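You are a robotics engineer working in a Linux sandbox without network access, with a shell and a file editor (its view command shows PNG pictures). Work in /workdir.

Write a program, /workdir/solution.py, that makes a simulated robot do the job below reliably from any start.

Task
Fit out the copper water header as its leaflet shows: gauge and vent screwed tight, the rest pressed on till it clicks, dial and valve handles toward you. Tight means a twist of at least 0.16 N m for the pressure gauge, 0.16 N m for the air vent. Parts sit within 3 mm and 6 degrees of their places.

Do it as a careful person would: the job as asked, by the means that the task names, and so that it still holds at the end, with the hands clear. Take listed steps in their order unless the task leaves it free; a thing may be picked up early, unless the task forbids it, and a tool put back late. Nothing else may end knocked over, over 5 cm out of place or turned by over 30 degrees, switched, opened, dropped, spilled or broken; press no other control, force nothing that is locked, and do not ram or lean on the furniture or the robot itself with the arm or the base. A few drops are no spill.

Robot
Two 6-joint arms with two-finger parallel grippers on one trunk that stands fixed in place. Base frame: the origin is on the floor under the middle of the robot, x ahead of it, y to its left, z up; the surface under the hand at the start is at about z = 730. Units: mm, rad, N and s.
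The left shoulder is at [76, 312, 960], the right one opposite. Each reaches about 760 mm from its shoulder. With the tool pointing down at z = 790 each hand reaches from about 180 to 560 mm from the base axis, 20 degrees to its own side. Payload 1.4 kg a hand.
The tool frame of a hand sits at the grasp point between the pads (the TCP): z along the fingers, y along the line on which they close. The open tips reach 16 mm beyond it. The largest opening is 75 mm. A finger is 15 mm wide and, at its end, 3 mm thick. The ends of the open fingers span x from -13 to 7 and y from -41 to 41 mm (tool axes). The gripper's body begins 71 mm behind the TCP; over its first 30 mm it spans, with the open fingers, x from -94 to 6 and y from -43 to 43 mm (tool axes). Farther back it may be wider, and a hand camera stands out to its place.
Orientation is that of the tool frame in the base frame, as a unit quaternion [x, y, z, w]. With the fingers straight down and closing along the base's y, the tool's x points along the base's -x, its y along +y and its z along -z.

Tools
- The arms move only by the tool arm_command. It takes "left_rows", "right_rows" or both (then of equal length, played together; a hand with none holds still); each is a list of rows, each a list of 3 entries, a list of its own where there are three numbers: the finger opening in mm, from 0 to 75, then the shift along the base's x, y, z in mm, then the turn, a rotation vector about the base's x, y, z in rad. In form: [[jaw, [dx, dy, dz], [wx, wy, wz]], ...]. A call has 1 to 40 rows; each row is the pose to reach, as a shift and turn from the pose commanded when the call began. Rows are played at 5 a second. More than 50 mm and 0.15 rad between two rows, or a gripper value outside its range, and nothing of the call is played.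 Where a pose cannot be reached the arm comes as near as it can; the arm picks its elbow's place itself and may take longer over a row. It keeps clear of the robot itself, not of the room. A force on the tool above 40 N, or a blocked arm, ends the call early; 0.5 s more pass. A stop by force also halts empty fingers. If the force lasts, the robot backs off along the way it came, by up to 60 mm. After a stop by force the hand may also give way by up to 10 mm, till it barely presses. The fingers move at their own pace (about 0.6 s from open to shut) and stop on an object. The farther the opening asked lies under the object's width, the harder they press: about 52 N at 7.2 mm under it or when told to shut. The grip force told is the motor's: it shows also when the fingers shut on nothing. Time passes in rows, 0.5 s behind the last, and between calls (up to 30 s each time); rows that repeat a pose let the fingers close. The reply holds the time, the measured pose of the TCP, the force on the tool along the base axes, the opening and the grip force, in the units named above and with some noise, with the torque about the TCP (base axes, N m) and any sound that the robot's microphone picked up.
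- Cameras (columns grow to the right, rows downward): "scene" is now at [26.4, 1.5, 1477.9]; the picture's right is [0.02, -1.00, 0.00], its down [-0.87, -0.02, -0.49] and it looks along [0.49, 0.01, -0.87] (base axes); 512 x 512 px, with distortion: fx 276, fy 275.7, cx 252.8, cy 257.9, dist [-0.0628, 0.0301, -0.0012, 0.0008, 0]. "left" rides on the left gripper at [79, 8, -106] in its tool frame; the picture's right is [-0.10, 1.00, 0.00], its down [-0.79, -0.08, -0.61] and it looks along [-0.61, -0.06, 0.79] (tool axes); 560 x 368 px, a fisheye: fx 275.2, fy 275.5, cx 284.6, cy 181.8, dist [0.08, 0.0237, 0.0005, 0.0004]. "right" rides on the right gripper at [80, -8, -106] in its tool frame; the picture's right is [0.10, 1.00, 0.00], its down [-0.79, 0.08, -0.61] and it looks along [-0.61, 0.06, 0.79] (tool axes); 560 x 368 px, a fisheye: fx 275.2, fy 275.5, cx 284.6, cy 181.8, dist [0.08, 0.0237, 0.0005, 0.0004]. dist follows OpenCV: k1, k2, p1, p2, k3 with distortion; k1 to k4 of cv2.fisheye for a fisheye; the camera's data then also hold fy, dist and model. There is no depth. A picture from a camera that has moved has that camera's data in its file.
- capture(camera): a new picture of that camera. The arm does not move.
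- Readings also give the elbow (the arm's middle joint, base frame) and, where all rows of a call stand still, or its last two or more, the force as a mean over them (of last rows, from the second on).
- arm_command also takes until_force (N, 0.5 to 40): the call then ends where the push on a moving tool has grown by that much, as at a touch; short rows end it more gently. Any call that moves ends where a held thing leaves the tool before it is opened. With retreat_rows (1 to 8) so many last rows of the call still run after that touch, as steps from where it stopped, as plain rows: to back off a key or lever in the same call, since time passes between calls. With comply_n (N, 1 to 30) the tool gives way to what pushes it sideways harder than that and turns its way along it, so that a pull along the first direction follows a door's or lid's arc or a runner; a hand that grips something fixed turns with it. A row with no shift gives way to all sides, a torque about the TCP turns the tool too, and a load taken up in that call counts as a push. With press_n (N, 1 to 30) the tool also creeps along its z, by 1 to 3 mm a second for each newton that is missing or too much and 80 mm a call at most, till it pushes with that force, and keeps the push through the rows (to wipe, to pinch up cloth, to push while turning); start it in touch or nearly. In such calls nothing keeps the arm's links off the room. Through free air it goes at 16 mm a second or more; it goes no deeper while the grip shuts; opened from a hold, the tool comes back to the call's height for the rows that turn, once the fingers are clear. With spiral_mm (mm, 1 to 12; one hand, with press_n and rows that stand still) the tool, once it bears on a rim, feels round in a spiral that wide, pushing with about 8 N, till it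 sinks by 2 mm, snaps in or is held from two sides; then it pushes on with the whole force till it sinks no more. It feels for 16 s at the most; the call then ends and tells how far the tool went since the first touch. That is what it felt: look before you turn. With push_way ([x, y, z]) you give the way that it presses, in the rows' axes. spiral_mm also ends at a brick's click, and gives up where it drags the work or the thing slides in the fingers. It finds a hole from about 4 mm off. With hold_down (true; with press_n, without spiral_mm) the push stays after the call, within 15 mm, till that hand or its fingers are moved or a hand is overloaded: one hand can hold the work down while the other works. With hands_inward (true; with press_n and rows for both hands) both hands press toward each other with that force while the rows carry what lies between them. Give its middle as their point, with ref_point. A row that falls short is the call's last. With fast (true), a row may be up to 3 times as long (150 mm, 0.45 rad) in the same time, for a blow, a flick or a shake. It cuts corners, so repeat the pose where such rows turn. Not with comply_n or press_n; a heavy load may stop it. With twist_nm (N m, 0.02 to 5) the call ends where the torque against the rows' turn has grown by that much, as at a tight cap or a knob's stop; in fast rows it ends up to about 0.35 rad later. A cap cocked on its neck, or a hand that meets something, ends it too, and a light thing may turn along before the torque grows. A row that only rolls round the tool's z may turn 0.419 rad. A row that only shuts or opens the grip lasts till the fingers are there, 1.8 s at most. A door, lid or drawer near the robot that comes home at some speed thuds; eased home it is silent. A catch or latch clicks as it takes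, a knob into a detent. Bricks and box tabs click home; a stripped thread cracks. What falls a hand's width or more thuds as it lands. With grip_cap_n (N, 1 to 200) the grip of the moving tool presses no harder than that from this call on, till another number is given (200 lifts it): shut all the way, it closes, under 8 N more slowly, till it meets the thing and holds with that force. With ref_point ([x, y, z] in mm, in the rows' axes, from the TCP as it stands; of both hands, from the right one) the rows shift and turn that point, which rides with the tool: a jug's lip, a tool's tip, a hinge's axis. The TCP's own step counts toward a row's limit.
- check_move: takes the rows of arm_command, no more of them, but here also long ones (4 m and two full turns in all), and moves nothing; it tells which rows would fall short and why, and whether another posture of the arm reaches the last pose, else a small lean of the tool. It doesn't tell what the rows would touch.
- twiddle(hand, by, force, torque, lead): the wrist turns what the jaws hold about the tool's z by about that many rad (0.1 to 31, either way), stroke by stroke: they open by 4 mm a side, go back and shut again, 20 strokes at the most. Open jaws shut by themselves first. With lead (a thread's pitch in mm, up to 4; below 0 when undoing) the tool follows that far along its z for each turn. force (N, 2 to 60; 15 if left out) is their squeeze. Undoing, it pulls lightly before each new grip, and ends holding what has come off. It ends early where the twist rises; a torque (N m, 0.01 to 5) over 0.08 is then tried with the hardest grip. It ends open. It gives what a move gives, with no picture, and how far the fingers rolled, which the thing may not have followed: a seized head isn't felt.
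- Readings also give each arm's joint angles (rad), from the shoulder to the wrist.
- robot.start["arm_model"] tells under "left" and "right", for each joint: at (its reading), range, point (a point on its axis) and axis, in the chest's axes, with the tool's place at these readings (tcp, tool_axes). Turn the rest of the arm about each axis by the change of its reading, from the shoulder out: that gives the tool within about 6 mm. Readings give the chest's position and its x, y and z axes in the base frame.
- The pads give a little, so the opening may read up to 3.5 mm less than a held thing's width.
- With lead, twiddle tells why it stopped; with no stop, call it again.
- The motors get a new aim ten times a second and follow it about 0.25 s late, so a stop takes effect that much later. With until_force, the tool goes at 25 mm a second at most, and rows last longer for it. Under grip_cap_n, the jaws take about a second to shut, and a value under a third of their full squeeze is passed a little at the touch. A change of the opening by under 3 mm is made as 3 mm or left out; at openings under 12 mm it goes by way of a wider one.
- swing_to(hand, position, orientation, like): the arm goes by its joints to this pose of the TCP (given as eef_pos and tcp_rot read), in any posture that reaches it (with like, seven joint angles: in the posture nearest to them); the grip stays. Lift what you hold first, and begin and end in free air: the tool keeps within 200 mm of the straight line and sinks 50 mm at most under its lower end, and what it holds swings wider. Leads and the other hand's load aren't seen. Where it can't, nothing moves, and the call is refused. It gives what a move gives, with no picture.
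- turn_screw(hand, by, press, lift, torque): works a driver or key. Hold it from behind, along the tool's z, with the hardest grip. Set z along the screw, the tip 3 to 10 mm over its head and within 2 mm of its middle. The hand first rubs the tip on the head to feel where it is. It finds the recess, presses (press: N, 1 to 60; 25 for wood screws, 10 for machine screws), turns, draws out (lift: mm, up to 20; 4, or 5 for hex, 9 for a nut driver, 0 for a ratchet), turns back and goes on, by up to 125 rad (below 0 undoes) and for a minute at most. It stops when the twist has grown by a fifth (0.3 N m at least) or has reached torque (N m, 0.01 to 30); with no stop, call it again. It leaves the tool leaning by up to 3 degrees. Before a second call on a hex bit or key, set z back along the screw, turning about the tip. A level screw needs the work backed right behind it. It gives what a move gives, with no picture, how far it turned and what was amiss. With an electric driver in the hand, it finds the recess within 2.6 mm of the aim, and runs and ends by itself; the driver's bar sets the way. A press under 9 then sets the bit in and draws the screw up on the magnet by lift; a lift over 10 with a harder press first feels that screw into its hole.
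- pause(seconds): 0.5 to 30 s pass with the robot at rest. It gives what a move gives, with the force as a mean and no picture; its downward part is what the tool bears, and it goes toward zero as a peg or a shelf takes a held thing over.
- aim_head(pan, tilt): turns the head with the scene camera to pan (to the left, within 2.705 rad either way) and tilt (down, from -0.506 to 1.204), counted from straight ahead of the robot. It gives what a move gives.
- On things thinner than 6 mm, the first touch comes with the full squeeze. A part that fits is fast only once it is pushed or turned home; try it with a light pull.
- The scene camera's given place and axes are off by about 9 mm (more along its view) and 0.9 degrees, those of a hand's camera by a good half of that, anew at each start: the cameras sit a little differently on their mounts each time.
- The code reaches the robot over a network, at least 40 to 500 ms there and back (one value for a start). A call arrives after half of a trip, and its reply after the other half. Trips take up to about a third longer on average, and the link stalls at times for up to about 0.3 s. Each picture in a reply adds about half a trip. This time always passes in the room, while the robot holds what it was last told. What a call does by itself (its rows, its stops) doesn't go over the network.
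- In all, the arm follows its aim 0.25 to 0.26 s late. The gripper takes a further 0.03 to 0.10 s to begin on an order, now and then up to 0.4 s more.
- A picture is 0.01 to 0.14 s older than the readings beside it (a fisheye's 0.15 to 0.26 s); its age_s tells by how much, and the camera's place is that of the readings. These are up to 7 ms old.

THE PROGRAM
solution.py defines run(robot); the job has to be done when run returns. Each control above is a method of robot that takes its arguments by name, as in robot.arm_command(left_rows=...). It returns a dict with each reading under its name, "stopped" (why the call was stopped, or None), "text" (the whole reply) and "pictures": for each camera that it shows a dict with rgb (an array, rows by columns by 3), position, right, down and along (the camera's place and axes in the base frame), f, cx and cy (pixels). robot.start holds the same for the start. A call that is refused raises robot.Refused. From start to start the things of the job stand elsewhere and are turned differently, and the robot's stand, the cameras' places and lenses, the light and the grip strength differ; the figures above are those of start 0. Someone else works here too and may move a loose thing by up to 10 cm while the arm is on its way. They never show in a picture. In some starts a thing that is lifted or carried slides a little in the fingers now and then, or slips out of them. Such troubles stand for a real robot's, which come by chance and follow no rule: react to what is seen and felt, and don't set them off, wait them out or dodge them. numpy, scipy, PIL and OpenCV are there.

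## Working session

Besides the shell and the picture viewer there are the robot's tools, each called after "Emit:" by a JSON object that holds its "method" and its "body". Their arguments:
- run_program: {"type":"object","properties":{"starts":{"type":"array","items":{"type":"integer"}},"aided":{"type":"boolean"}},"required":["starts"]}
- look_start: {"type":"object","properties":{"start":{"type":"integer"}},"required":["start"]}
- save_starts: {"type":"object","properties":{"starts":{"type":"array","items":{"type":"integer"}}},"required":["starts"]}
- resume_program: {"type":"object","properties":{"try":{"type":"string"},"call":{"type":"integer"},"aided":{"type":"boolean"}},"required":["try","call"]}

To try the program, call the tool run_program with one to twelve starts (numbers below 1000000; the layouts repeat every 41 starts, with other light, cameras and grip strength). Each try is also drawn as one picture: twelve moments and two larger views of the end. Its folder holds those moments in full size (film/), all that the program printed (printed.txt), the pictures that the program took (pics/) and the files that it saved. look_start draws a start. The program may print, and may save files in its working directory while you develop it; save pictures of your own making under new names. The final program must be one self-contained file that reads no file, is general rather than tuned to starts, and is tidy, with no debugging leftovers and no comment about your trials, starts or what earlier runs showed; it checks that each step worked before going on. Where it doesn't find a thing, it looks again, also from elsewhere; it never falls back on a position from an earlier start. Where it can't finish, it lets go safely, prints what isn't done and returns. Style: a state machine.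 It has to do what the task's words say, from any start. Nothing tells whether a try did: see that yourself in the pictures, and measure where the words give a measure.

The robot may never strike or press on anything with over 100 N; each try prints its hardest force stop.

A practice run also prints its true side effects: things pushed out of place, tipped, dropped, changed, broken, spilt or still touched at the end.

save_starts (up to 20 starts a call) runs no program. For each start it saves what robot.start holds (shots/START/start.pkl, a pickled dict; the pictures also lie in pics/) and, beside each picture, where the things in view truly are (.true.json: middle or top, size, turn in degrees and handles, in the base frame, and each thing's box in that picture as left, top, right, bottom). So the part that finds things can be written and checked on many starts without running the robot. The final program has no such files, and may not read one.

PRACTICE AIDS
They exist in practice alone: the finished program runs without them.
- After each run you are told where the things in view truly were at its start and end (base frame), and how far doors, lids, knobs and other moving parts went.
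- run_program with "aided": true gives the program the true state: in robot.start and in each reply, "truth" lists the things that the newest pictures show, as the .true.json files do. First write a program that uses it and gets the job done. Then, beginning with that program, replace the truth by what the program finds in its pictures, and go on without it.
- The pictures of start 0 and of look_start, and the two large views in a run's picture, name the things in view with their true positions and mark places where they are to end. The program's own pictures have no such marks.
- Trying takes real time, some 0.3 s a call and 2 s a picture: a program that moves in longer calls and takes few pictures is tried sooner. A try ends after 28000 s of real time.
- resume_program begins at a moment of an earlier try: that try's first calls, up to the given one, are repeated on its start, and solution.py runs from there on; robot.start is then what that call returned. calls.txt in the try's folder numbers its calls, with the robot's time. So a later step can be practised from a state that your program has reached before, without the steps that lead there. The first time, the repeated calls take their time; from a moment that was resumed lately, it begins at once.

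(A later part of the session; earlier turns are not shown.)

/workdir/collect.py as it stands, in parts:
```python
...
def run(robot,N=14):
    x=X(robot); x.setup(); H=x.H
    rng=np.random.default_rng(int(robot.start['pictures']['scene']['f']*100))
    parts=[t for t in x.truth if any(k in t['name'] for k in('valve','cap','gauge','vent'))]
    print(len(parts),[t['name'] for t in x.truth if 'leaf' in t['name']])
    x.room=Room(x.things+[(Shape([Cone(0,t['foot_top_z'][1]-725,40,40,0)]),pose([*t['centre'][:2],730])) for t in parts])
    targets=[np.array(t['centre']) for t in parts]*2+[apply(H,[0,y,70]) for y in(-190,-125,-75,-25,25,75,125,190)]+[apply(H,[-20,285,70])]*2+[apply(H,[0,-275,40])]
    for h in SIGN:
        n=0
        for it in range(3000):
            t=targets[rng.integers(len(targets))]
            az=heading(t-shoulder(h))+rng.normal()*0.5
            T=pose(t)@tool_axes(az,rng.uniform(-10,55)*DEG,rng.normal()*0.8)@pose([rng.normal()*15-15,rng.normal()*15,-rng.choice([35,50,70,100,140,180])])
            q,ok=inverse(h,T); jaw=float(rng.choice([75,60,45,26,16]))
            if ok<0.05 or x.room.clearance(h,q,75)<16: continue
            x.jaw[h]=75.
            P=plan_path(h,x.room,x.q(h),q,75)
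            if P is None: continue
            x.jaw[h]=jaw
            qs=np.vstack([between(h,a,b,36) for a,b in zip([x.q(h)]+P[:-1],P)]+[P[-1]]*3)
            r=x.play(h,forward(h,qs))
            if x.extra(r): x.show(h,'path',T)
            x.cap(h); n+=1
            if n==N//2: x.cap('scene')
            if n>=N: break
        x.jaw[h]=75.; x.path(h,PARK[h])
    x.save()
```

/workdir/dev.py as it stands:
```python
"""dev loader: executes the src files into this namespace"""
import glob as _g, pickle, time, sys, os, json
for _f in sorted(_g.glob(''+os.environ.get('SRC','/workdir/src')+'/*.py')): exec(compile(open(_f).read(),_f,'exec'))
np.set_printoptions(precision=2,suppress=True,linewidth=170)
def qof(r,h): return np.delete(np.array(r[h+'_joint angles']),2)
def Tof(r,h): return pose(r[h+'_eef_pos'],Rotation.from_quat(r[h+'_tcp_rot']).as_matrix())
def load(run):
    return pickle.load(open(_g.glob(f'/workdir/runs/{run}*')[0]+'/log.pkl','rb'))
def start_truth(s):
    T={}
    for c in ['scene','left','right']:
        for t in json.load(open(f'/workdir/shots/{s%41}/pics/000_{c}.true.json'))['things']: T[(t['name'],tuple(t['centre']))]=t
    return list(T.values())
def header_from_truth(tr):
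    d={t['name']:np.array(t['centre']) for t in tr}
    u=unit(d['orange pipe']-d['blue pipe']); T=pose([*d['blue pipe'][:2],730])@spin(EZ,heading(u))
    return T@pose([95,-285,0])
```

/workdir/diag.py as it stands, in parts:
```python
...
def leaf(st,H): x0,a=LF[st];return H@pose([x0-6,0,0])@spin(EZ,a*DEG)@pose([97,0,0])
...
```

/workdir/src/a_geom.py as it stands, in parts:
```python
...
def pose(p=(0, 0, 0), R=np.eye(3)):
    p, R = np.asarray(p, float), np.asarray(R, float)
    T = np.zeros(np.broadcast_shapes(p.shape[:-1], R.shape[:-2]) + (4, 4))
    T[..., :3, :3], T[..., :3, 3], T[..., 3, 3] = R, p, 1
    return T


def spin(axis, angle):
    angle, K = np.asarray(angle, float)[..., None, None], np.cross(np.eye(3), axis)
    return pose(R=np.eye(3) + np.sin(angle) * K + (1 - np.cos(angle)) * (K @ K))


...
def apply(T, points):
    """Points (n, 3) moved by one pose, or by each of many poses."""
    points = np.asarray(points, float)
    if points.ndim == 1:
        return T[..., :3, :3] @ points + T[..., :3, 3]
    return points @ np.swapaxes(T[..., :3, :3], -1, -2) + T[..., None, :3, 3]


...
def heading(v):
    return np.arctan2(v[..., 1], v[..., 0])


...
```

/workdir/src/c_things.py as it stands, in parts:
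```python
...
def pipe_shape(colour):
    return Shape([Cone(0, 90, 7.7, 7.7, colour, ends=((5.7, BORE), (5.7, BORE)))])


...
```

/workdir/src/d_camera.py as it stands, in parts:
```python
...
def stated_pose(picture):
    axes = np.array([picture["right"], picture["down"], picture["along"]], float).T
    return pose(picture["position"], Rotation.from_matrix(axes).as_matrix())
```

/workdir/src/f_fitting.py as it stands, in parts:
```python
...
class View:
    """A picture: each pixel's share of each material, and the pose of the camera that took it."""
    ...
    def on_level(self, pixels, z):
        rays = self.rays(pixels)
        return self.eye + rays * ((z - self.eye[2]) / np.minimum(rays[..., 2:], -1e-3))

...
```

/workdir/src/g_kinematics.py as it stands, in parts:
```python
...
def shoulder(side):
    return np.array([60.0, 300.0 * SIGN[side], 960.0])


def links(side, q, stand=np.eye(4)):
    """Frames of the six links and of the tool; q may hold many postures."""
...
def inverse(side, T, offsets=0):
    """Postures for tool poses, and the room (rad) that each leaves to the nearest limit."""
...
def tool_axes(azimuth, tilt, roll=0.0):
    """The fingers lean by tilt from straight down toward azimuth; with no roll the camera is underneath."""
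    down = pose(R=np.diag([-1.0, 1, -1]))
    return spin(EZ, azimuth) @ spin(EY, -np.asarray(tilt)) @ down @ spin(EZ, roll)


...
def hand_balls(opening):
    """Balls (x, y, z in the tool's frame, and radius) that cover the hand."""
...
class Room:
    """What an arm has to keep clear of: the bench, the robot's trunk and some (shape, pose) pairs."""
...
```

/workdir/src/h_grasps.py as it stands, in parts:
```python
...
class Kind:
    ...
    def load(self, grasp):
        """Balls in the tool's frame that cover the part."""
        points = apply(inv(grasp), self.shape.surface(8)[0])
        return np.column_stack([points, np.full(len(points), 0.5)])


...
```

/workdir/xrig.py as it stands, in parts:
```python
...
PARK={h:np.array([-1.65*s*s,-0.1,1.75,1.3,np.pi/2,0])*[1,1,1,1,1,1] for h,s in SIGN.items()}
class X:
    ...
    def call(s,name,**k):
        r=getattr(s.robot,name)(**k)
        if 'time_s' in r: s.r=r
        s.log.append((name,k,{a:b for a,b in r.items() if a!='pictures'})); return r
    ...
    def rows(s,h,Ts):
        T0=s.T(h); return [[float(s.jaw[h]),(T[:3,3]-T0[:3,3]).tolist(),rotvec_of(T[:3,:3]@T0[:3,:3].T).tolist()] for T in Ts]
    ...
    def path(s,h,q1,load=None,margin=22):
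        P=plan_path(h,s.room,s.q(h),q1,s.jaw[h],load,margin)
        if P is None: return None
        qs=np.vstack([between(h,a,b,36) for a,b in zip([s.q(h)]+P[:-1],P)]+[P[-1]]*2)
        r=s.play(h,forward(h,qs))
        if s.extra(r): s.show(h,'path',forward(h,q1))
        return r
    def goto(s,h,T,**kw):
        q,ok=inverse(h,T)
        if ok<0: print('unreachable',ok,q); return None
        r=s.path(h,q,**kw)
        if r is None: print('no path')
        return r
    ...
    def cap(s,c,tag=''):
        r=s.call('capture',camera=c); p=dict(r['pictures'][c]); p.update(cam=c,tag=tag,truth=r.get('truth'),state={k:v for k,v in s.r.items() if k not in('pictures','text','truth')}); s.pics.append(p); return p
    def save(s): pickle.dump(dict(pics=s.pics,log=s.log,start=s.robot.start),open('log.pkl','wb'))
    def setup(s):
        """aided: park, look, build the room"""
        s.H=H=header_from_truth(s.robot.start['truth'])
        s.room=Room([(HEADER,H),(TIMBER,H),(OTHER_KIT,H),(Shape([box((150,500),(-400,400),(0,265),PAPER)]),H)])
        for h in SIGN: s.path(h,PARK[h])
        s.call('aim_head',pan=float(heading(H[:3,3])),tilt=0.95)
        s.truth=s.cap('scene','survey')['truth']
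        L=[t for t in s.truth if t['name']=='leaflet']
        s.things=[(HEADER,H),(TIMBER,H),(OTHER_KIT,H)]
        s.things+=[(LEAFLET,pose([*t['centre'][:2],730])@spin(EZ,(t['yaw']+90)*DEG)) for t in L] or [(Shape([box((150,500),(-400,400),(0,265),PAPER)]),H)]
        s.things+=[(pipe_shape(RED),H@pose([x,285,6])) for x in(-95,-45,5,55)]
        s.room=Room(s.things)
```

View /workdir/v/a.png

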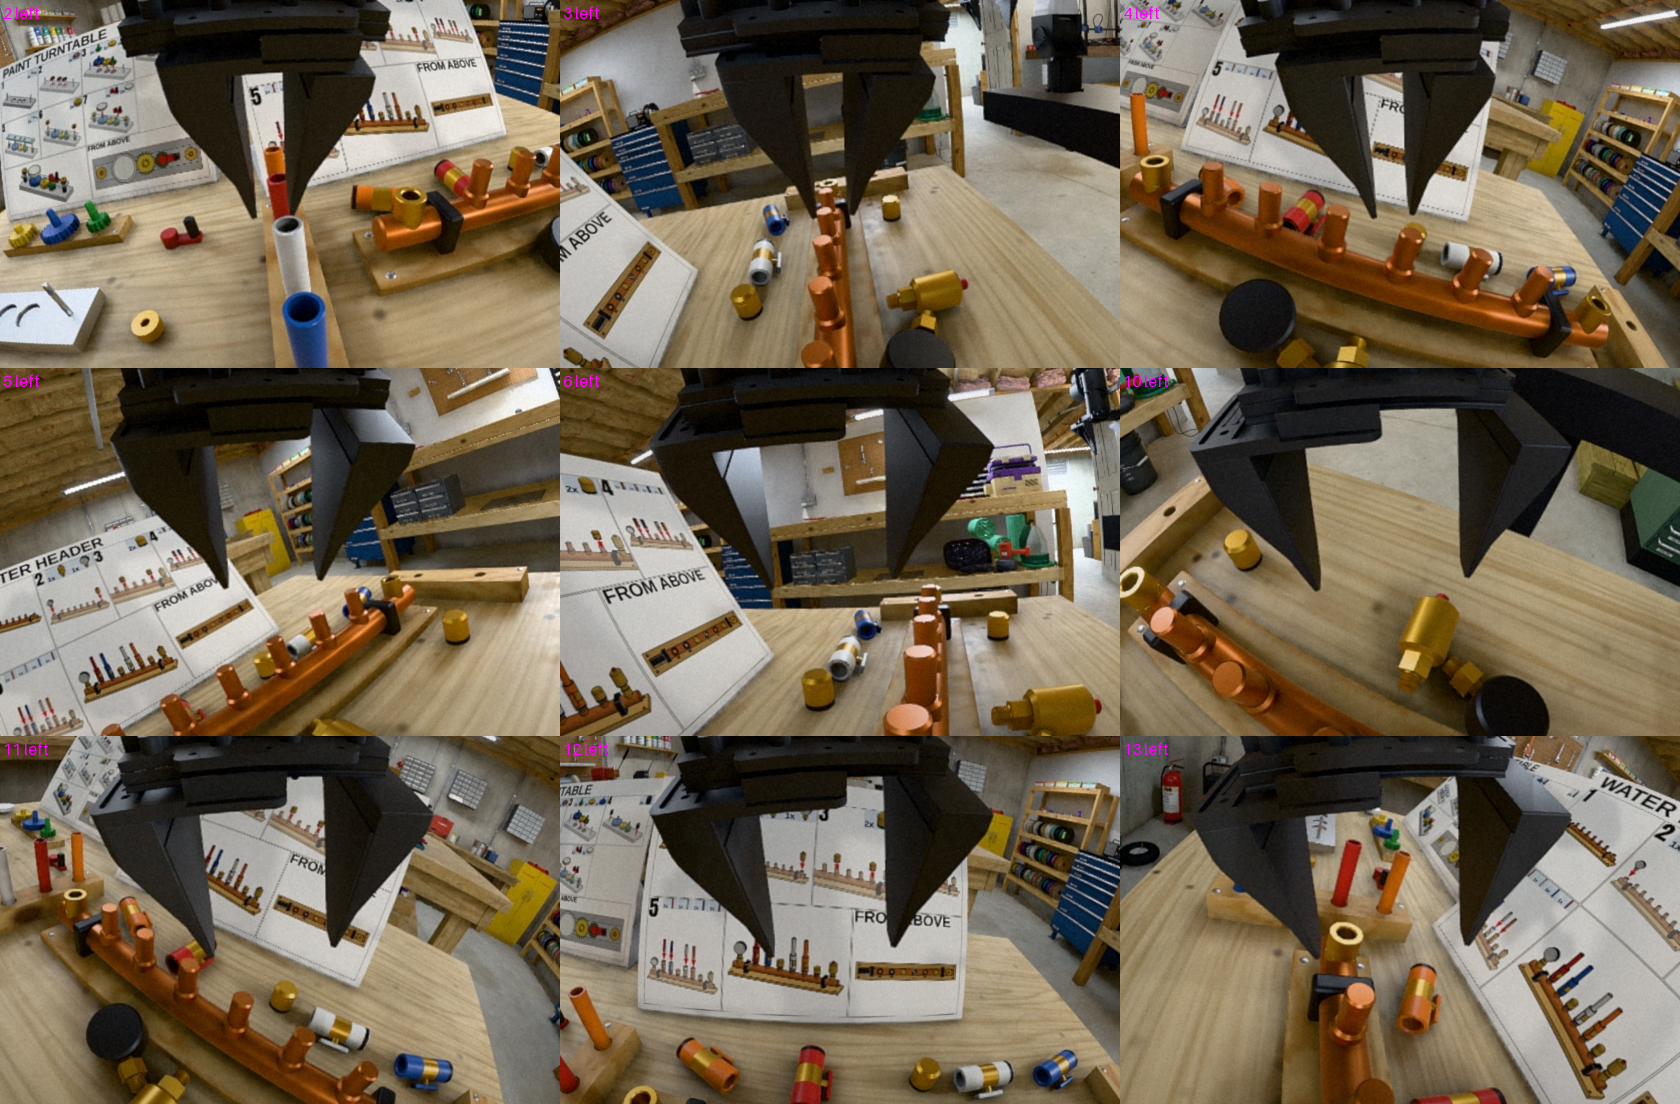

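```bash
cd /workdir && cat boot0.py; sed -n 1,71p bundle.py | cut -c1-220; df -h . | tail -1; cat leaf.py diag.py; python -c "
import pickle;print(pickle.load(open('leaf.pkl','rb')))"
```

```text
from boot import *
run,st=sys.argv[1],int(sys.argv[2])
L=load(run);H=header_from_truth(L['start']['truth']);tr=[t for t in start_truth(st) if is_part(t)]
pics=[p for p in L['pics'] if p['cam']!='scene']
base=[(HEADER,H)]+[(shape_of(t['name']),part_poses(t)[0]) for t in tr if t['tilt']==0]
names=['header']+[t['name'] for t in tr if t['tilt']==0]+[t['name'] for t in tr if t['tilt']]
cand=[(shape_of(t['name']),np.array(part_poses(t))) for t in tr if t['tilt']];S=[0]*len(cand)
cams=[];t0=time.time()
for p in pics:
    C=stated_pose(p);v=View(p,hsv_shares(p['rgb']),C);tcp=(C@inv(MOUNT[p['cam']]))[:3,3]
    coarse_camera(v,base,tcp);cams.append(v.camera)
    for i,(sh,Ps) in enumerate(cand): S[i]=S[i]+v.match(sh,Ps,3,2)
print(time.time()-t0,[s.round() for s in S])
scene=base+[(sh,Ps[np.argmax(s)]) for (sh,Ps),s in zip(cand,S)]
ims=[]
for i,p in enumerate(pics):
    v=View(p,hsv_shares(p['rgb']),cams[i]);tcp=(cams[i]@inv(MOUNT[p['cam']]))[:3,3]
    coarse_camera(v,scene,tcp,(3,3,3,2*DEG,2*DEG,2*DEG))
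    M,I=refine([v],scene,range(len(scene)),tcp,stiffness(8,5*DEG));cams[i]=v.camera=inv(M)@v.camera
    if i%7==0: ims.append(overlay(p['rgb'],v,scene,1))
pickle.dump((cams,names,[T for s,T in scene]),open(f'boot{st}.pkl','wb'))
montage(ims,3,f'boot{st}');print(time.time()-t0)
from boot import *
from scipy.spatial import cKDTree
D=dict(v_ring=4.5,v_rr=13,v_r=13,v_b0=22,v_b1=42,v_rb=13,v_top=64,v_bore=8,v_stem=3.5,v_l0=19,v_l1=23,v_lw=4,v_lz0=16,v_lz1=48,
 c_ring=4.5,c_rr=13,c_r=13,c_ch=27,c_rt=10,c_top=30,
 a_t=9,a_tr=6,a_h=20,a_af=19,a_c0=23,a_r0=13,a_c1=60,a_b1=64,a_r1=12,a_rr=5,a_r=16,
 g_t=9,g_tr=6,g_h=20,g_af=19,g_nr=5,g_r=24,g_w=11,g_ch=1.5,g_dr=21,
 s_top=80,s_r=7.5,s_ch=1,s_c=50,s_cr=10,p_z=32,p_r=14,p_l=212,k_top=64,k_r=12,k_b=7,k_y=190,cl_y=158,cl_w=6,cl_x=18,cl_z=50,b_z=11,i_r=8,i_b=6)
if os.path.exists('dims.pkl'): D.update(pickle.load(open('dims.pkl','rb')))
def mk(n,D):
    d=type('d',(),D);w=n.split();k=w[-1];col=COL.get(w[0])
    if k=='valve': return Shape([Cone(0,d.v_ring,d.v_rr,d.v_rr,BLACK,ends=((d.v_bore,BORE),None)),Cone(d.v_ring,d.v_b0,d.v_r,d.v_r,col),Cone(d.v_b0,d.v_b1,d.v_rb,d.v_rb,BRASS),Cone(d.v_b1,d.v_top,d.v_r,d.v_r,col,ends=(No
    if k=='pipe': return Shape([Cone(0,90,d.i_r,d.i_r,col,ends=((d.i_b,BORE),(d.i_b,BORE)))])
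    if k=='cap': return Shape([Cone(0,d.c_ring,d.c_rr,d.c_rr,BLACK,ends=((8,BORE),None)),Cone(d.c_ring,d.c_ch,d.c_r,d.c_r,BRASS),Cone(d.c_ch,d.c_top,d.c_r,d.c_rt,BRASS)])
    if k=='vent': return Shape([Cone(0,d.a_t,d.a_tr,d.a_tr,BRASS),hexagon(d.a_t,d.a_h,d.a_af,BRASS),Cone(d.a_h,d.a_c0,d.a_r0,d.a_r,BRASS),Cone(d.a_c0,d.a_c1,d.a_r,d.a_r,BRASS),Cone(d.a_c1,d.a_b1,d.a_r,d.a_r1,BRASS),Cone(
    if k=='gauge':
        F=pose([0,0,51],frame_along(EX,EZ));r,w,c=d.g_r,d.g_w,d.g_ch
        return Shape([Cone(0,d.g_t,d.g_tr,d.g_tr,BRASS),hexagon(d.g_t,d.g_h,d.g_af,BRASS),Cone(d.g_h,29,d.g_nr,d.g_nr,BRASS),Cone(-w,-w+c,r-c,r,BLACK,F),Cone(-w+c,w-c,r,r,BLACK,F),Cone(w-c,w,r,r-c,BLACK,F,(None,(d.g_dr,D
    s=[Cone(-d.p_l,d.p_l,d.p_r,d.p_r,COPPER,pose([0,0,d.p_z],frame_along(EY)))]
    for y in range(-125,126,50):
        F=pose([0,y,0]);r=d.s_r
        s+=[Cone(d.p_z+4,d.s_c-2,d.s_cr,d.s_cr,COPPER,F),Cone(d.s_c-2,d.s_c,d.s_cr,r,COPPER,F),Cone(d.s_c,d.s_top-d.s_ch,r,r,COPPER,F),Cone(d.s_top-d.s_ch,d.s_top,r,r-d.s_ch,COPPER,F)]
    for k in(1,-1): s+=[Cone(d.p_z+4,d.k_top,d.k_r,d.k_r,BRASS,pose([0,k*d.k_y,0]),(None,(d.k_b,BORE))),rounded_box((-d.cl_x,d.cl_x),(k*d.cl_y-d.cl_w,k*d.cl_y+d.cl_w),(d.b_z-1.5,d.cl_z),1.5,BLACK)]
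    return Shape(s)
PRE=dict(valve=['v'],pipe=['i'],cap=['c'],vent=['a'],gauge=['g'],header=['s','p','k','cl','b'])
if __name__=='__main__':
  keys=list(D);runs=[]
  for st in(0,1):
    L=load(f'007_start{st}');cams,names,Ts=pickle.load(open(f'boot{st}.pkl','rb'));pics=[p for p in L['pics'] if p['cam']!='scene']
    tr=[t for t in start_truth(st) if is_part(t)];tr=[None]+[t for t in tr if t['tilt']==0]+[t for t in tr if t['tilt']]
    for p in pics: p['rob']=(hsv_shares(p['rgb'])[...,ROBOT]>.2)
    runs.append(dict(pics=pics,cams=cams,names=names,Ts=Ts,tr=tr,st=st,H=header_from_truth(L['start']['truth'])))
  for reach in eval(sys.argv[1]):
    N=len(keys)+sum(6*(len(r['Ts'])+len(r['cams'])) for r in runs);A=np.zeros((N,N));b=np.zeros(N);o=len(keys);tot=[]
    for r in runs:
        shapes=[mk(n,D) for n in r['names']];r['o']=o;oc=o+6*len(shapes);r['oc']=oc;o=oc+6*len(r['cams'])
        alt={n:[(keys.index(k),mk(n,{**D,k:D[k]+.3})) for k in keys if k.split('_')[0] in PRE[n.split()[-1]]] for n in set(r['names'])}
        scene=list(zip(shapes,r['Ts']))+[(TIMBER,r['H'])];r['rms']=[]
        for ci,(p,C) in enumerate(zip(r['pics'],r['cams'])):
            v=RawView(p,None,C);h=p['cam'];w_=p['state'][h+'_grip_width'];tool=C@inv(MOUNT[h])
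            hand=cv2.morphologyEx(p['rob'].astype(np.uint8),cv2.MORPH_CLOSE,np.ones((5,5)));n,lab=cv2.connectedComponents(hand);hand=cv2.dilate((lab==lab[355,280]).astype(np.uint8),np.ones((7,7)))
            Js=[];rs=[];ws=[]
            for k,(sh,T) in enumerate(scene[:-1]):
                if not v.lens.inside(v.pixels(apply(T,sh.centres)),-10).any(): continue
                P,nm,off,w=v.edges(scene,[k],reach)
                if len(P)<10: continue
                px=v.pixels(P).astype(int);w=w*(hand[px[:,1],px[:,0]]==0);kp=w>.05;P,nm,off,w=P[kp],nm[kp],off[kp],w[kp]
                if len(P)<10: continue
                sl=np.stack([((v.pixels(P+.1*e)-v.pixels(P))*nm).sum(1)/.1 for e in np.eye(3)],1);J=np.zeros((len(P),N))
                J[:,r['o']+6*k:r['o']+6*k+6]=np.hstack([sl,np.cross(P-apply(T,sh.centre),sl)]);J[:,oc+6*ci:oc+6*ci+6]=-np.hstack([sl,np.cross(P-tool[:3,3],sl)])
                e=apply(inv(T),v.eye);Pl=apply(inv(T),P);outs=[s.outline(e,.5)[0] for s in sh.solids];own=np.array([cKDTree(q).query(Pl)[0] for q in outs])<.3
                own=own&(np.cumsum(own,0)==1)
                for ki,sh2 in alt[r['names'][k]]:
                    for si,(s1,s2) in enumerate(zip(sh.solids,sh2.solids)):
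                        if not own[si].any() or (abs(s1.radius-s2.radius)<1e-9 and np.allclose(s1.centre,s2.centre) and getattr(s1,'ends',0)==getattr(s2,'ends',0) and getattr(s1,'r0',0)==getattr(s2,'r0',0) and getattr(s1
                        q=s2.outline(e,.5)[0];d=q[cKDTree(q).query(Pl[own[si]])[1]]-Pl[own[si]];J[own[si],ki]=((d@T[:3,:3].T)*sl[own[si]]).sum(1)/.3
                w=w/(1+(off/max(.6,reach/2.5))**2)**2;u=np.flatnonzero(np.abs(J).sum(0));Ju=J[:,u];A[np.ix_(u,u)]+=(Ju.T*w)@Ju;b[u]+=(Ju.T*w)@off;rs.append(off);ws.append(w)
            r['rms'].append(np.median(np.abs(np.concatenate(rs))) if rs else 9);i=oc+6*ci;A[i:i+6,i:i+6]+=stiffness(3,1.5*DEG)
        for k,(t,T) in enumerate(zip(r['tr'],r['Ts'])):
            i=r['o']+6*k;A[i:i+6,i:i+6]+=stiffness(1,3*DEG)
            if t is None: A[i:i+6,i:i+6]+=stiffness([9,9,.001],[1e-6,1e-6,1]);continue
            c=apply(T,[5,0,32] if 'valve' in t['name'] else [0,0,t['size'][2]/2]);A[i:i+3,i:i+3]+=np.eye(3)*300;b[i:i+3]+=300*(t['centre']-c)
            if t['tilt']==0: A[i+3:i+6,i+3:i+6]+=np.eye(3)*1e9;A[i+2,i+2]+=1e6
        tot+=r['rms']
    A[:len(keys),:len(keys)]+=np.eye(len(keys))*20;x=np.linalg.solve(A,b)
    for k,dx in zip(keys,x): D[k]=round(float(D[k]+np.clip(dx*1.3,-1,1)),2)
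    for r in runs:
        for k,T in enumerate(r['Ts']): d=x[r['o']+6*k:][:6];r['Ts'][k]=nudge(d[:3],d[3:],apply(T,mk(r['names'][k],D).centre))@T
        for k,C in enumerate(r['cams']): d=x[r['oc']+6*k:][:6]*1.2;r['cams'][k]=nudge(d[:3],d[3:],(C@inv(MOUNT[r['pics'][k]['cam']]))[:3,3])@C
        pickle.dump((r['cams'],r['names'],r['Ts']),open(f'boot{r["st"]}.pkl','wb'));pickle.dump(r['rms'],open(f'rms{r["st"]}.pkl','wb'))
    print(reach,np.percentile(tot,[25,50,75,90]),flush=True);pickle.dump(D,open('dims.pkl','wb'))
  print(D);print([(r['Ts'][0][:3,3],heading(r['Ts'][0][:3,0])/DEG) for r in runs])
/dev/vda        252G  1.8G   80G   3% /
from boot import *
out={};ims=[]
for s in range(41):
    tr=start_truth(s);H=header_from_truth(tr);p=pickle.load(open(f'shots/{s}/start.pkl','rb'))['pictures']['scene']
    S=hsv_shares(p['rgb']);v=View(p,S,stated_pose(p))
    coarse_camera(v,[(HEADER,H)]+[(shape_of(t['name']),part_poses(t)[0]) for t in tr if 'pipe' in t['name']],v.eye,(5,5,5,.6*DEG,.6*DEG,.6*DEG),100,6)
    X_,Y_=np.meshgrid(np.arange(70,330,2.),np.arange(-200,200,4.));P=apply(H,np.stack([X_,Y_,0*X_],-1));px=v.pixels(P)
    w=lookup(S,px,WOOD)-lookup(S,px,PAPER)*1.0
    best=[]
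    for x0 in range(100,280,2):
        for a in range(-16,17):
            d=X_-x0+Y_*np.tan(a*DEG);best.append(((w*((d<0)&(d>-14))).sum()-(w*((d>0)&(d<14))).sum(),x0,a))
    _,x0,a=max(best);out[s]=(x0,a);L=[t for t in tr if t['name']=='leaflet']
    if L: c=apply(inv(H),L[0]['centre']);aa=L[0]['yaw']+90-heading(H[:3,0])/DEG;print(s,x0,a,'truth',(c[0]-97/np.cos(aa*DEG)+c[1]*np.tan(aa*DEG)).round(),aa.round())
print(out);pickle.dump(out,open('leaf.pkl','wb'))
from feas import *
LF=pickle.load(open('leaf.pkl','rb'))
def leaf(st,H): x0,a=LF[st];return H@pose([x0-6,0,0])@spin(EZ,a*DEG)@pose([97,0,0])
rng=np.random.default_rng(0)
if __name__=='__main__':
 for st in range(41):
  tr=start_truth(st);H=header_from_truth(tr);fixed=[(HEADER,H),(TIMBER,H),(OTHER_KIT,H),(LEAFLET,leaf(st,H))]
  parts=[[t['name'],kind_of(t['name'].split()[-1]),true_pose(t,0)] for t in tr if is_part(t)]
  for p in parts:
    k=p[1];allg=np.arange(len(k.grasps));oth=[(a[1].shape,a[2]) for a in parts if a is not p]
    def n(things): r=Room(things);return sum(np.isfinite(hold_costs(arms[s],r,k,p[2][None],allg,30,snug=True)[0]).sum() for s in arms)
    if n(fixed+oth): continue
    c=apply(p[2],k.middle);s=min(SIGN,key=lambda s:np.linalg.norm(c-shoulder(s)));d=(c-shoulder(s))[:2]
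    print(st,p[0],apply(inv(H),c).round(),'r %.0f'%np.linalg.norm(d),'axis-vs-reach %.0f'%(wrap(heading(p[2][:3,2])-heading(d))/DEG),'tilt %.0f'%(np.arccos(p[2][2,2])/DEG),'leaf',LF[st][0],'| free',n([]),'hdr',n(fixed[:2]),'leaf',n(fixed),flush=True)
{0: (182, 10), 1: (154, 5), 2: (218, 9), 3: (180, 1), 4: (184, -1), 5: (202, -3), 6: (210, -7), 7: (220, 6), 8: (140, 1), 9: (216, 6), 10: (182, 2), 11: (208, 13), 12: (222, -6), 13: (192, 10), 14: (220, 8), 15: (182, -8), 16: (220, -4), 17: (228, -7), 18: (202, 3), 19: (242, -9), 20: (198, -3), 21: (194, 1), 22: (218, -5), 23: (226, -2), 24: (222, -9), 25: (210, -1), 26: (190, 14), 27: (174, 3), 28: (218, 5), 29: (204, -3), 30: (202, 2), 31: (268, -1), 32: (198, 5), 33: (188, -4), 34: (192, -5), 35: (192, 1), 36: (130, -2), 37: (188, 2), 38: (148, 8), 39: (208, 11), 40: (212, 7)}
```

```bash
cd /workdir && cat > solution.py <<'E'
import sys,os
sys.path.insert(0,'/workdir'); os.environ['SRC']='/workdir/old/src1'
import collect
def run(robot): collect.run(robot)
E
cat runs/007_start0/printed.txt | head; tail -3 runs/007_start0/calls.txt
```

```text
8 []
132 248.0 s capture
133 253.9 s arm_command
134 255.1 s arm_command
```

```bash
cd /workdir && python - <<'E'
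s=open('xrig.py').read()
a=s.index("    def setup(s):")
s=s[:a]+'''    def setup(s):
        """aided: park, look, build the room"""
        s.st=st=int(os.getcwd().split('start')[-1].split('/')[0]); s.truth=start_truth(st)
        s.H=H=header_from_truth(s.truth)
        x0,a=pickle.load(open('/workdir/leaf.pkl','rb'))[st%41]
        s.things=[(HEADER,H),(TIMBER,H),(OTHER_KIT,H),(LEAFLET,H@pose([x0-12,0,0])@spin(EZ,a*DEG)@pose([97,0,0]))]
        s.things+=[(pipe_shape(RED),H@pose([x,285,6])) for x in(-95,-45,5,55)]
        s.room=Room(s.things)
        for h in SIGN: s.path(h,PARK[h])
        for dp,t in((0,.95),(.35,1.15),(-.3,.8)):
            s.call('aim_head',pan=float(heading(H[:3,3])+dp),tilt=t); s.cap('scene','survey')
'''
open('xrig.py','w').write(s)
s=open('collect.py').read().replace("N=14","N=16").replace("    print(len(parts),[t['name'] for t in x.truth if 'leaf' in t['name']])\n","")
open('collect.py','w').write(s)
E
cat > /tmp/t.py <<'E'
import os;print(os.getcwd())
E
ls runs/010_start30
```

```text
calls.txt
film
film.png
log.pkl
pics
printed.txt
solution.py
```

Emit:
{"method": "run_program", "body": {"starts": [3], "aided": true}}

```text
start 3: the program ran to its end; ended at 181 s after 79 calls; force stops 0; side effects: none; picture: runs/011_start3/film.png
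truly, at the start (base frame, mm): red valve middle [533.0, -308.0, 741.0], turned -49.0 degrees; red pipe middle [465.0, 215.0, 781.0], turned 90.0 degrees; blue valve middle [325.0, -21.0, 741.0], turned -159.0 degrees; blue pipe middle [365.0, 215.0, 781.0], turned 90.0 degrees; white valve middle [579.0, -339.0, 741.0], turned 16.0 degrees; white pipe middle [415.0, 215.0, 781.0], turned 90.0 degrees; orange valve middle [339.0, -118.0, 741.0], turned 1.0 degrees; orange pipe middle [515.0, 215.0, 781.0], turned 90.0 degrees; stop cap middle [396.0, -161.0, 745.0], turned 52.0 degrees; stop cap middle [543.0, -105.0, 745.0], turned -99.0 degrees; pressure gauge middle [596.0, -287.0, 741.0], turned -113.0 degrees; air vent middle [421.0, -314.0, 746.0], turned -84.0 degrees; thumb nut middle [355.0, 335.0, 737.0], turned 90.0 degrees; thumb nut middle [425.0, 335.0, 737.0], turned 90.0 degrees; red crank middle [535.0, 327.0, 745.0], turned -90.0 degrees
truly, at the end (base frame, mm): red valve middle [533.0, -308.0, 741.0], turned -49.0 degrees; red pipe middle [465.0, 215.0, 781.0], turned 90.0 degrees; blue valve middle [325.0, -21.0, 741.0], turned -159.0 degrees; blue pipe middle [365.0, 215.0, 781.0], turned 90.0 degrees; white valve middle [579.0, -339.0, 741.0], turned 16.0 degrees; white pipe middle [415.0, 215.0, 781.0], turned 90.0 degrees; orange valve middle [339.0, -118.0, 741.0], turned 1.0 degrees; orange pipe middle [515.0, 215.0, 781.0], turned 90.0 degrees; stop cap middle [396.0, -161.0, 745.0], turned 52.0 degrees; stop cap middle [543.0, -105.0, 745.0], turned -99.0 degrees; pressure gauge middle [596.0, -287.0, 741.0], turned -113.0 degrees; air vent middle [421.0, -314.0, 746.0], turned -84.0 degrees; clear cover middle [320.0, 507.0,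 746.0], turned -90.0 degrees
9 path l [322.4 -48.8 825.9] err [35.9 26.1  9. ] [ 1.2 -0.4  3.8] F [-1.2, 3.5, 0.8] M [-0.07, -0.04, 0.03] w 44.9 0.0 {'left hand out of reach, approached as far as the arm can': "row 31 (row 31: the arm would meet the robot's body; short by 11.0 mm and 0.017 rad)"}
11 path l [322.2 -47.9 825.7] err [ 33.4  -4.6 -36.7] [-20.5  19.3  38.5] F [-1.0, 0.3, 0.2] M [-0.02, -0.04, 0.04] w 25.8 0.1 {'left hand out of reach, approached as far as the arm can': "row 1 (row 1: the arm would meet the robot's body; short by 8.0 mm and 0.105 rad)"}
41 path l [302.3 -21.  815.8] err [14.9  9.2  2.7] [ 6.5 -3.  -8.4] F [0.5, -1.6, -0.7] M [-0.01, 0.0, -0.01] w 25.5 0.1 {'left hand out of reach, approached as far as the arm can': "row 17 (row 17: the arm would meet the robot's body; short by 7.0 mm and 0.07 rad)"}
```

View /workdir/runs/011_start3/film.png

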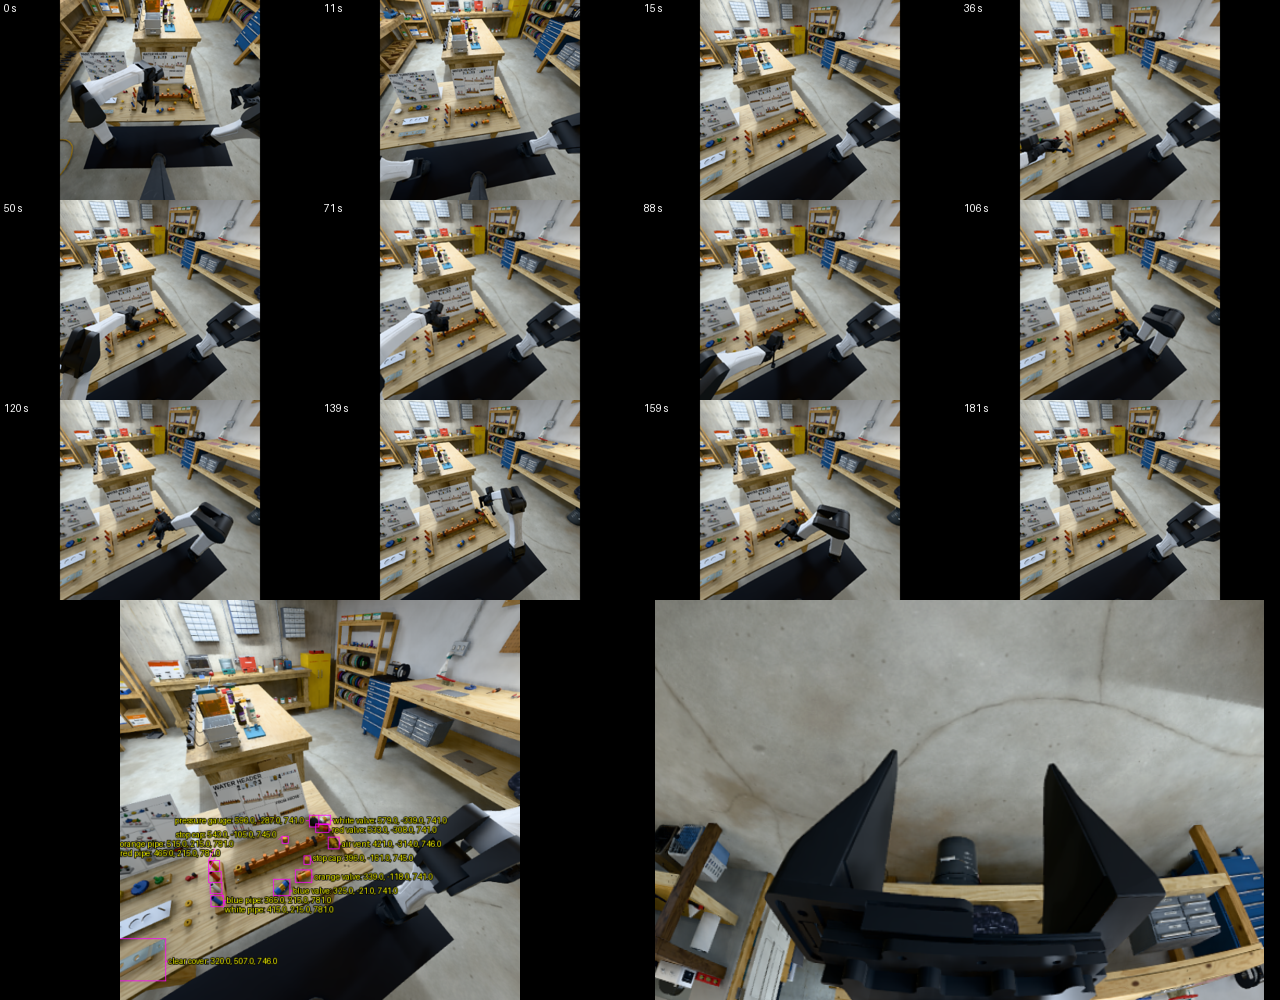

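```bash
cd /workdir && export OMP_NUM_THREADS=1 OPENBLAS_NUM_THREADS=1; cat > /tmp/t.py <<'E'
import sys;sys.path.insert(0,'/workdir')
from dev import *
L=load('011_start3')
for i in(8,10,40):
    r=L['log'][i][2];q=qof(r,'left');F=links('left',q);print(q,[f[:3,3].round() for f in F[1:]],apply(F[-1],[85,0,-116]).round(),F[-1][:3,2],'right',r['right_eef_pos'])
E
python /tmp/t.py
```

```text
[ 1.01  0.39  2.23 -0.15  2.03  1.27] [array([ 71., 283., 960.]), array([ 124.,  199., 1205.]), array([ 216.,   52., 1022.]), array([241.,  12., 964.]), array([241.,  12., 964.]), array([322., -49., 825.])] [184. -62. 863.] [ 0.67 -0.24 -0.7 ] right [40.4, -543.6, 1018.8]
[ 1.01  0.38  2.24 -0.16  2.03  1.27] [array([ 71., 283., 960.]), array([ 124.,  199., 1205.]), array([ 216.,   53., 1022.]), array([241.,  13., 964.]), array([241.,  13., 964.]), array([322., -47., 825.])] [184. -61. 863.] [ 0.67 -0.24 -0.7 ] right [40.5, -543.6, 1018.8]
[ 0.99  0.33  2.32 -0.22  1.83  0.43] [array([ 71., 283., 960.]), array([ 118.,  212., 1210.]), array([ 211.,   71., 1023.]), array([238.,  30., 967.]), array([238.,  30., 967.]), array([302., -21., 816.])] [179.  49. 843.] [ 0.57 -0.39 -0.73] right [40.5, -543.8, 1018.8]
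```

```bash
cd /workdir && export OMP_NUM_THREADS=1 OPENBLAS_NUM_THREADS=1; cat > /tmp/t.py <<'E'
import sys;sys.path.insert(0,'/workdir')
from dev import *
p=pickle.load(open('shots/0/start.pkl','rb'))['pictures']['scene'];v=View(p,None,stated_pose(p))
for z in(860,880,893,910): print(z,v.on_level(np.array([[57,345],[455,350],[502,497],[5,482],[90,392],[418,398]]),z)[:,:2].round().tolist())
E
python /tmp/t.py
cat > e2.py <<'E'
from xrig import *
def run(robot):
    x=X(robot); x.setup(); rng=np.random.default_rng(0); out=[]
    for h in SIGN:
      n=0
      while n<450:
        t=np.array([rng.uniform(180,400),SIGN[h]*rng.uniform(-120,520),rng.uniform(740,900)])
        T=pose(t)@tool_axes(heading(t-shoulder(h))+rng.normal()*.6,rng.uniform(-15,70)*DEG,rng.normal()*.9); q,ok=inverse(h,T)
        if ok<.05: continue
        B=hand_balls(75); c=apply(T,B[:,:3])
        if not 120<(c[:,0]-B[:,3]).min()<200 and n%4: continue
        r=robot.check_move(**{h+'_rows':x.rows(h,[T])}); out.append((h,T,q,r)); n+=1
        if n<4: print(r)
    pickle.dump(out,open('probe.pkl','wb'))
E
cat > solution.py <<'E'
import sys,os
sys.path.insert(0,'/workdir'); os.environ['SRC']='/workdir/old/src1'
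import e2
def run(robot): e2.run(robot)
E
```

```text
860 [[142.0, 443.0], [151.0, -444.0], [-97.0, -437.0], [-97.0, 444.0], [50.0, 338.0], [54.0, -335.0]]
880 [[139.0, 428.0], [147.0, -429.0], [-93.0, -423.0], [-93.0, 430.0], [50.0, 328.0], [53.0, -324.0]]
893 [[136.0, 419.0], [144.0, -420.0], [-90.0, -413.0], [-90.0, 421.0], [49.0, 320.0], [53.0, -317.0]]
910 [[133.0, 407.0], [141.0, -408.0], [-87.0, -401.0], [-87.0, 409.0], [48.0, 311.0], [52.0, -308.0]]
```

Emit:
{"method": "run_program", "body": {"starts": [3], "aided": true}}

```text
start 3: the program crashed; ended at 16 s after 8 calls; force stops 0; side effects: none; picture: runs/012_start3/film.png
truly, at the start (base frame, mm): red valve middle [533.0, -308.0, 741.0], turned -49.0 degrees; red pipe middle [465.0, 215.0, 781.0], turned 90.0 degrees; blue valve middle [325.0, -21.0, 741.0], turned -159.0 degrees; blue pipe middle [365.0, 215.0, 781.0], turned 90.0 degrees; white valve middle [579.0, -339.0, 741.0], turned 16.0 degrees; white pipe middle [415.0, 215.0, 781.0], turned 90.0 degrees; orange valve middle [339.0, -118.0, 741.0], turned 1.0 degrees; orange pipe middle [515.0, 215.0, 781.0], turned 90.0 degrees; stop cap middle [396.0, -161.0, 745.0], turned 52.0 degrees; stop cap middle [543.0, -105.0, 745.0], turned -99.0 degrees; pressure gauge middle [596.0, -287.0, 741.0], turned -113.0 degrees; air vent middle [421.0, -314.0, 746.0], turned -84.0 degrees; thumb nut middle [355.0, 335.0, 737.0], turned 90.0 degrees; thumb nut middle [425.0, 335.0, 737.0], turned 90.0 degrees; red crank middle [535.0, 327.0, 745.0], turned -90.0 degrees
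truly, at the end (base frame, mm): red valve middle [533.0, -308.0, 741.0], turned -49.0 degrees; red pipe middle [465.0, 215.0, 781.0], turned 90.0 degrees; blue valve middle [325.0, -21.0, 741.0], turned -159.0 degrees; blue pipe middle [365.0, 215.0, 781.0], turned 90.0 degrees; white valve middle [579.0, -339.0, 741.0], turned 16.0 degrees; white pipe middle [415.0, 215.0, 781.0], turned 90.0 degrees; orange valve middle [339.0, -118.0, 741.0], turned 1.0 degrees; orange pipe middle [515.0, 215.0, 781.0], turned 90.0 degrees; stop cap middle [396.0, -161.0, 745.0], turned 52.0 degrees; stop cap middle [543.0, -105.0, 745.0], turned -99.0 degrees; pressure gauge middle [596.0, -287.0, 741.0], turned -113.0 degrees; air vent middle [421.0, -314.0, 746.0], turned -84.0 degrees; clear cover middle [320.0, 507.0, 746.0], turned -90.0 degrees
Traceback (most recent call last):
  File "solution.py", line 4, in run
    def run(robot): e2.run(robot)
                    ~~~~~~^^^^^^^
  File "/workdir/e2.py", line 10, in run
    B=hand_balls(75); c=apply(T,B[:,:3])
                                ~^^^^^^
TypeError: tuple indices must be integers or slices, not tuple
```

```bash
cd /workdir && cat > e2.py <<'E'
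from xrig import *
def run(robot):
    x=X(robot); x.setup(); rng=np.random.default_rng(0); out=[]
    for h in SIGN:
      x.goto(h,pose([330,SIGN[h]*150,900])@tool_axes(0,.3))
      n=0
      while n<70:
        t=np.array([rng.uniform(230,330),SIGN[h]*rng.uniform(-120,520),rng.uniform(740,900)])
        T=pose(t)@tool_axes(heading(t-shoulder(h))+rng.normal()*.6,rng.uniform(-15,70)*DEG,rng.normal()*.9)
        c,r=hand_balls(75); c=apply(T,c); d=(c[:,0]-r).min()
        Ts=pose(np.outer(np.arange(220,60,-4)-d,EX))@T; q,ok=inverse(h,Ts)
        if ok.min()<.05: continue
        r=robot.check_move(**{h+'_rows':x.rows(h,Ts)}); out.append((h,Ts,q,r)); n+=1
        if n<3: print(str(r)[:900])
      x.path(h,PARK[h])
    pickle.dump(out,open('probe.pkl','wb'))
E
```

```text
(no output)
```

Emit:
{"method": "run_program", "body": {"starts": [3]}}

```text
start 3: the program ran to its end; ended at 82 s after 152 calls; force stops 0; side effects: none; picture: runs/013_start3/film.png
truly, at the start (base frame, mm): red valve middle [533.0, -308.0, 741.0], turned -49.0 degrees; red pipe middle [465.0, 215.0, 781.0], turned 90.0 degrees; blue valve middle [325.0, -21.0, 741.0], turned -159.0 degrees; blue pipe middle [365.0, 215.0, 781.0], turned 90.0 degrees; white valve middle [579.0, -339.0, 741.0], turned 16.0 degrees; white pipe middle [415.0, 215.0, 781.0], turned 90.0 degrees; orange valve middle [339.0, -118.0, 741.0], turned 1.0 degrees; orange pipe middle [515.0, 215.0, 781.0], turned 90.0 degrees; stop cap middle [396.0, -161.0, 745.0], turned 52.0 degrees; stop cap middle [543.0, -105.0, 745.0], turned -99.0 degrees; pressure gauge middle [596.0, -287.0, 741.0], turned -113.0 degrees; air vent middle [421.0, -314.0, 746.0], turned -84.0 degrees; thumb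 nut middle [355.0, 335.0, 737.0], turned 90.0 degrees; thumb nut middle [425.0, 335.0, 737.0], turned 90.0 degrees; red crank middle [535.0, 327.0, 745.0], turned -90.0 degrees
truly, at the end (base frame, mm): red valve middle [533.0, -308.0, 741.0], turned -49.0 degrees; red pipe middle [465.0, 215.0, 781.0], turned 90.0 degrees; blue valve middle [325.0, -21.0, 741.0], turned -159.0 degrees; blue pipe middle [365.0, 215.0, 781.0], turned 90.0 degrees; white valve middle [579.0, -339.0, 741.0], turned 16.0 degrees; white pipe middle [415.0, 215.0, 781.0], turned 90.0 degrees; orange valve middle [339.0, -118.0, 741.0], turned 1.0 degrees; orange pipe middle [515.0, 215.0, 781.0], turned 90.0 degrees; stop cap middle [396.0, -161.0, 745.0], turned 52.0 degrees; stop cap middle [543.0, -105.0, 745.0], turned -99.0 degrees; pressure gauge middle [596.0, -287.0, 741.0], turned -113.0 degrees; air vent middle [421.0, -314.0, 746.0], turned -84.0 degrees; clear cover middle [320.0, 507.0, 746.0], turned -90.0 degrees
{'stopped': None, 'text': "left hand would fall short: row 20, 21, 22, 23, 24, 25, 26, 27, 28, 29, 30, 31, 32, 33, 34, 35, 36, 37, 38, 39, 40 (row 20: the arm would meet the robot's body; short by 4.0 mm and 0.0 rad; no clear posture reaches the last pose from here)", 'left hand would fall short': "row 20, 21, 22, 23, 24, 25, 26, 27, 28, 29, 30, 31, 32, 33, 34, 35, 36, 37, 38, 39, 40 (row 20: the arm would meet the robot's body; short by 4.0 mm and 0.0 rad; no clear posture reaches the last pose from here)", 'pictures': {}}
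{'stopped': None, 'text': "left hand would fall short: row 19, 20, 21, 22, 23, 24, 25, 26, 27, 28, 29, 30, 31, 32, 33, 34, 35, 36, 37, 38, 39, 40 (row 19: the arm would meet the robot's body; short by 7.0 mm and 0.0 rad; no clear posture reaches the last pose from here)", 'left hand would fall short': "row 19, 20, 21, 22, 23, 24, 25, 26, 27, 28, 29, 30, 31, 32, 33, 34, 35, 36, 37, 38, 39, 40 (row 19: the arm would meet the robot's body; short by 7.0 mm and 0.0 rad; no clear posture reaches the last pose from here)", 'pictures': {}}
{'stopped': None, 'text': "right hand would fall short: row 24, 25, 26, 27, 28, 29, 30, 31, 32, 33, 34, 35, 36, 37, 38, 39, 40 (row 24: the arm would meet the robot's body; short by 3.0 mm and 0.0 rad; no clear posture reaches the last pose from here)", 'right hand would fall short': "row 24, 25, 26, 27, 28, 29, 30, 31, 32, 33, 34, 35, 36, 37, 38, 39, 40 (row 24: the arm would meet the robot's body; short by 3.0 mm and 0.0 rad; no clear posture reaches the last pose from here)", 'pictures': {}}
{'stopped': None, 'text': "right hand would fall short: row 21, 22, 23, 24, 25, 26, 27, 28, 29, 30, 31, 32, 33, 34, 35, 36, 37, 38, 39, 40 (row 21: the arm would meet the robot's body; short by 4.0 mm and 0.0 rad; no clear posture reaches the last pose from here)", 'right hand would fall short': "row 21, 22, 23, 24, 25, 26, 27, 28, 29, 30, 31, 32, 33, 34, 35, 36, 37, 38, 39, 40 (row 21: the arm would meet the robot's body; short by 4.0 mm and 0.0 rad; no clear posture reaches the last pose from here)", 'pictures': {}}
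```

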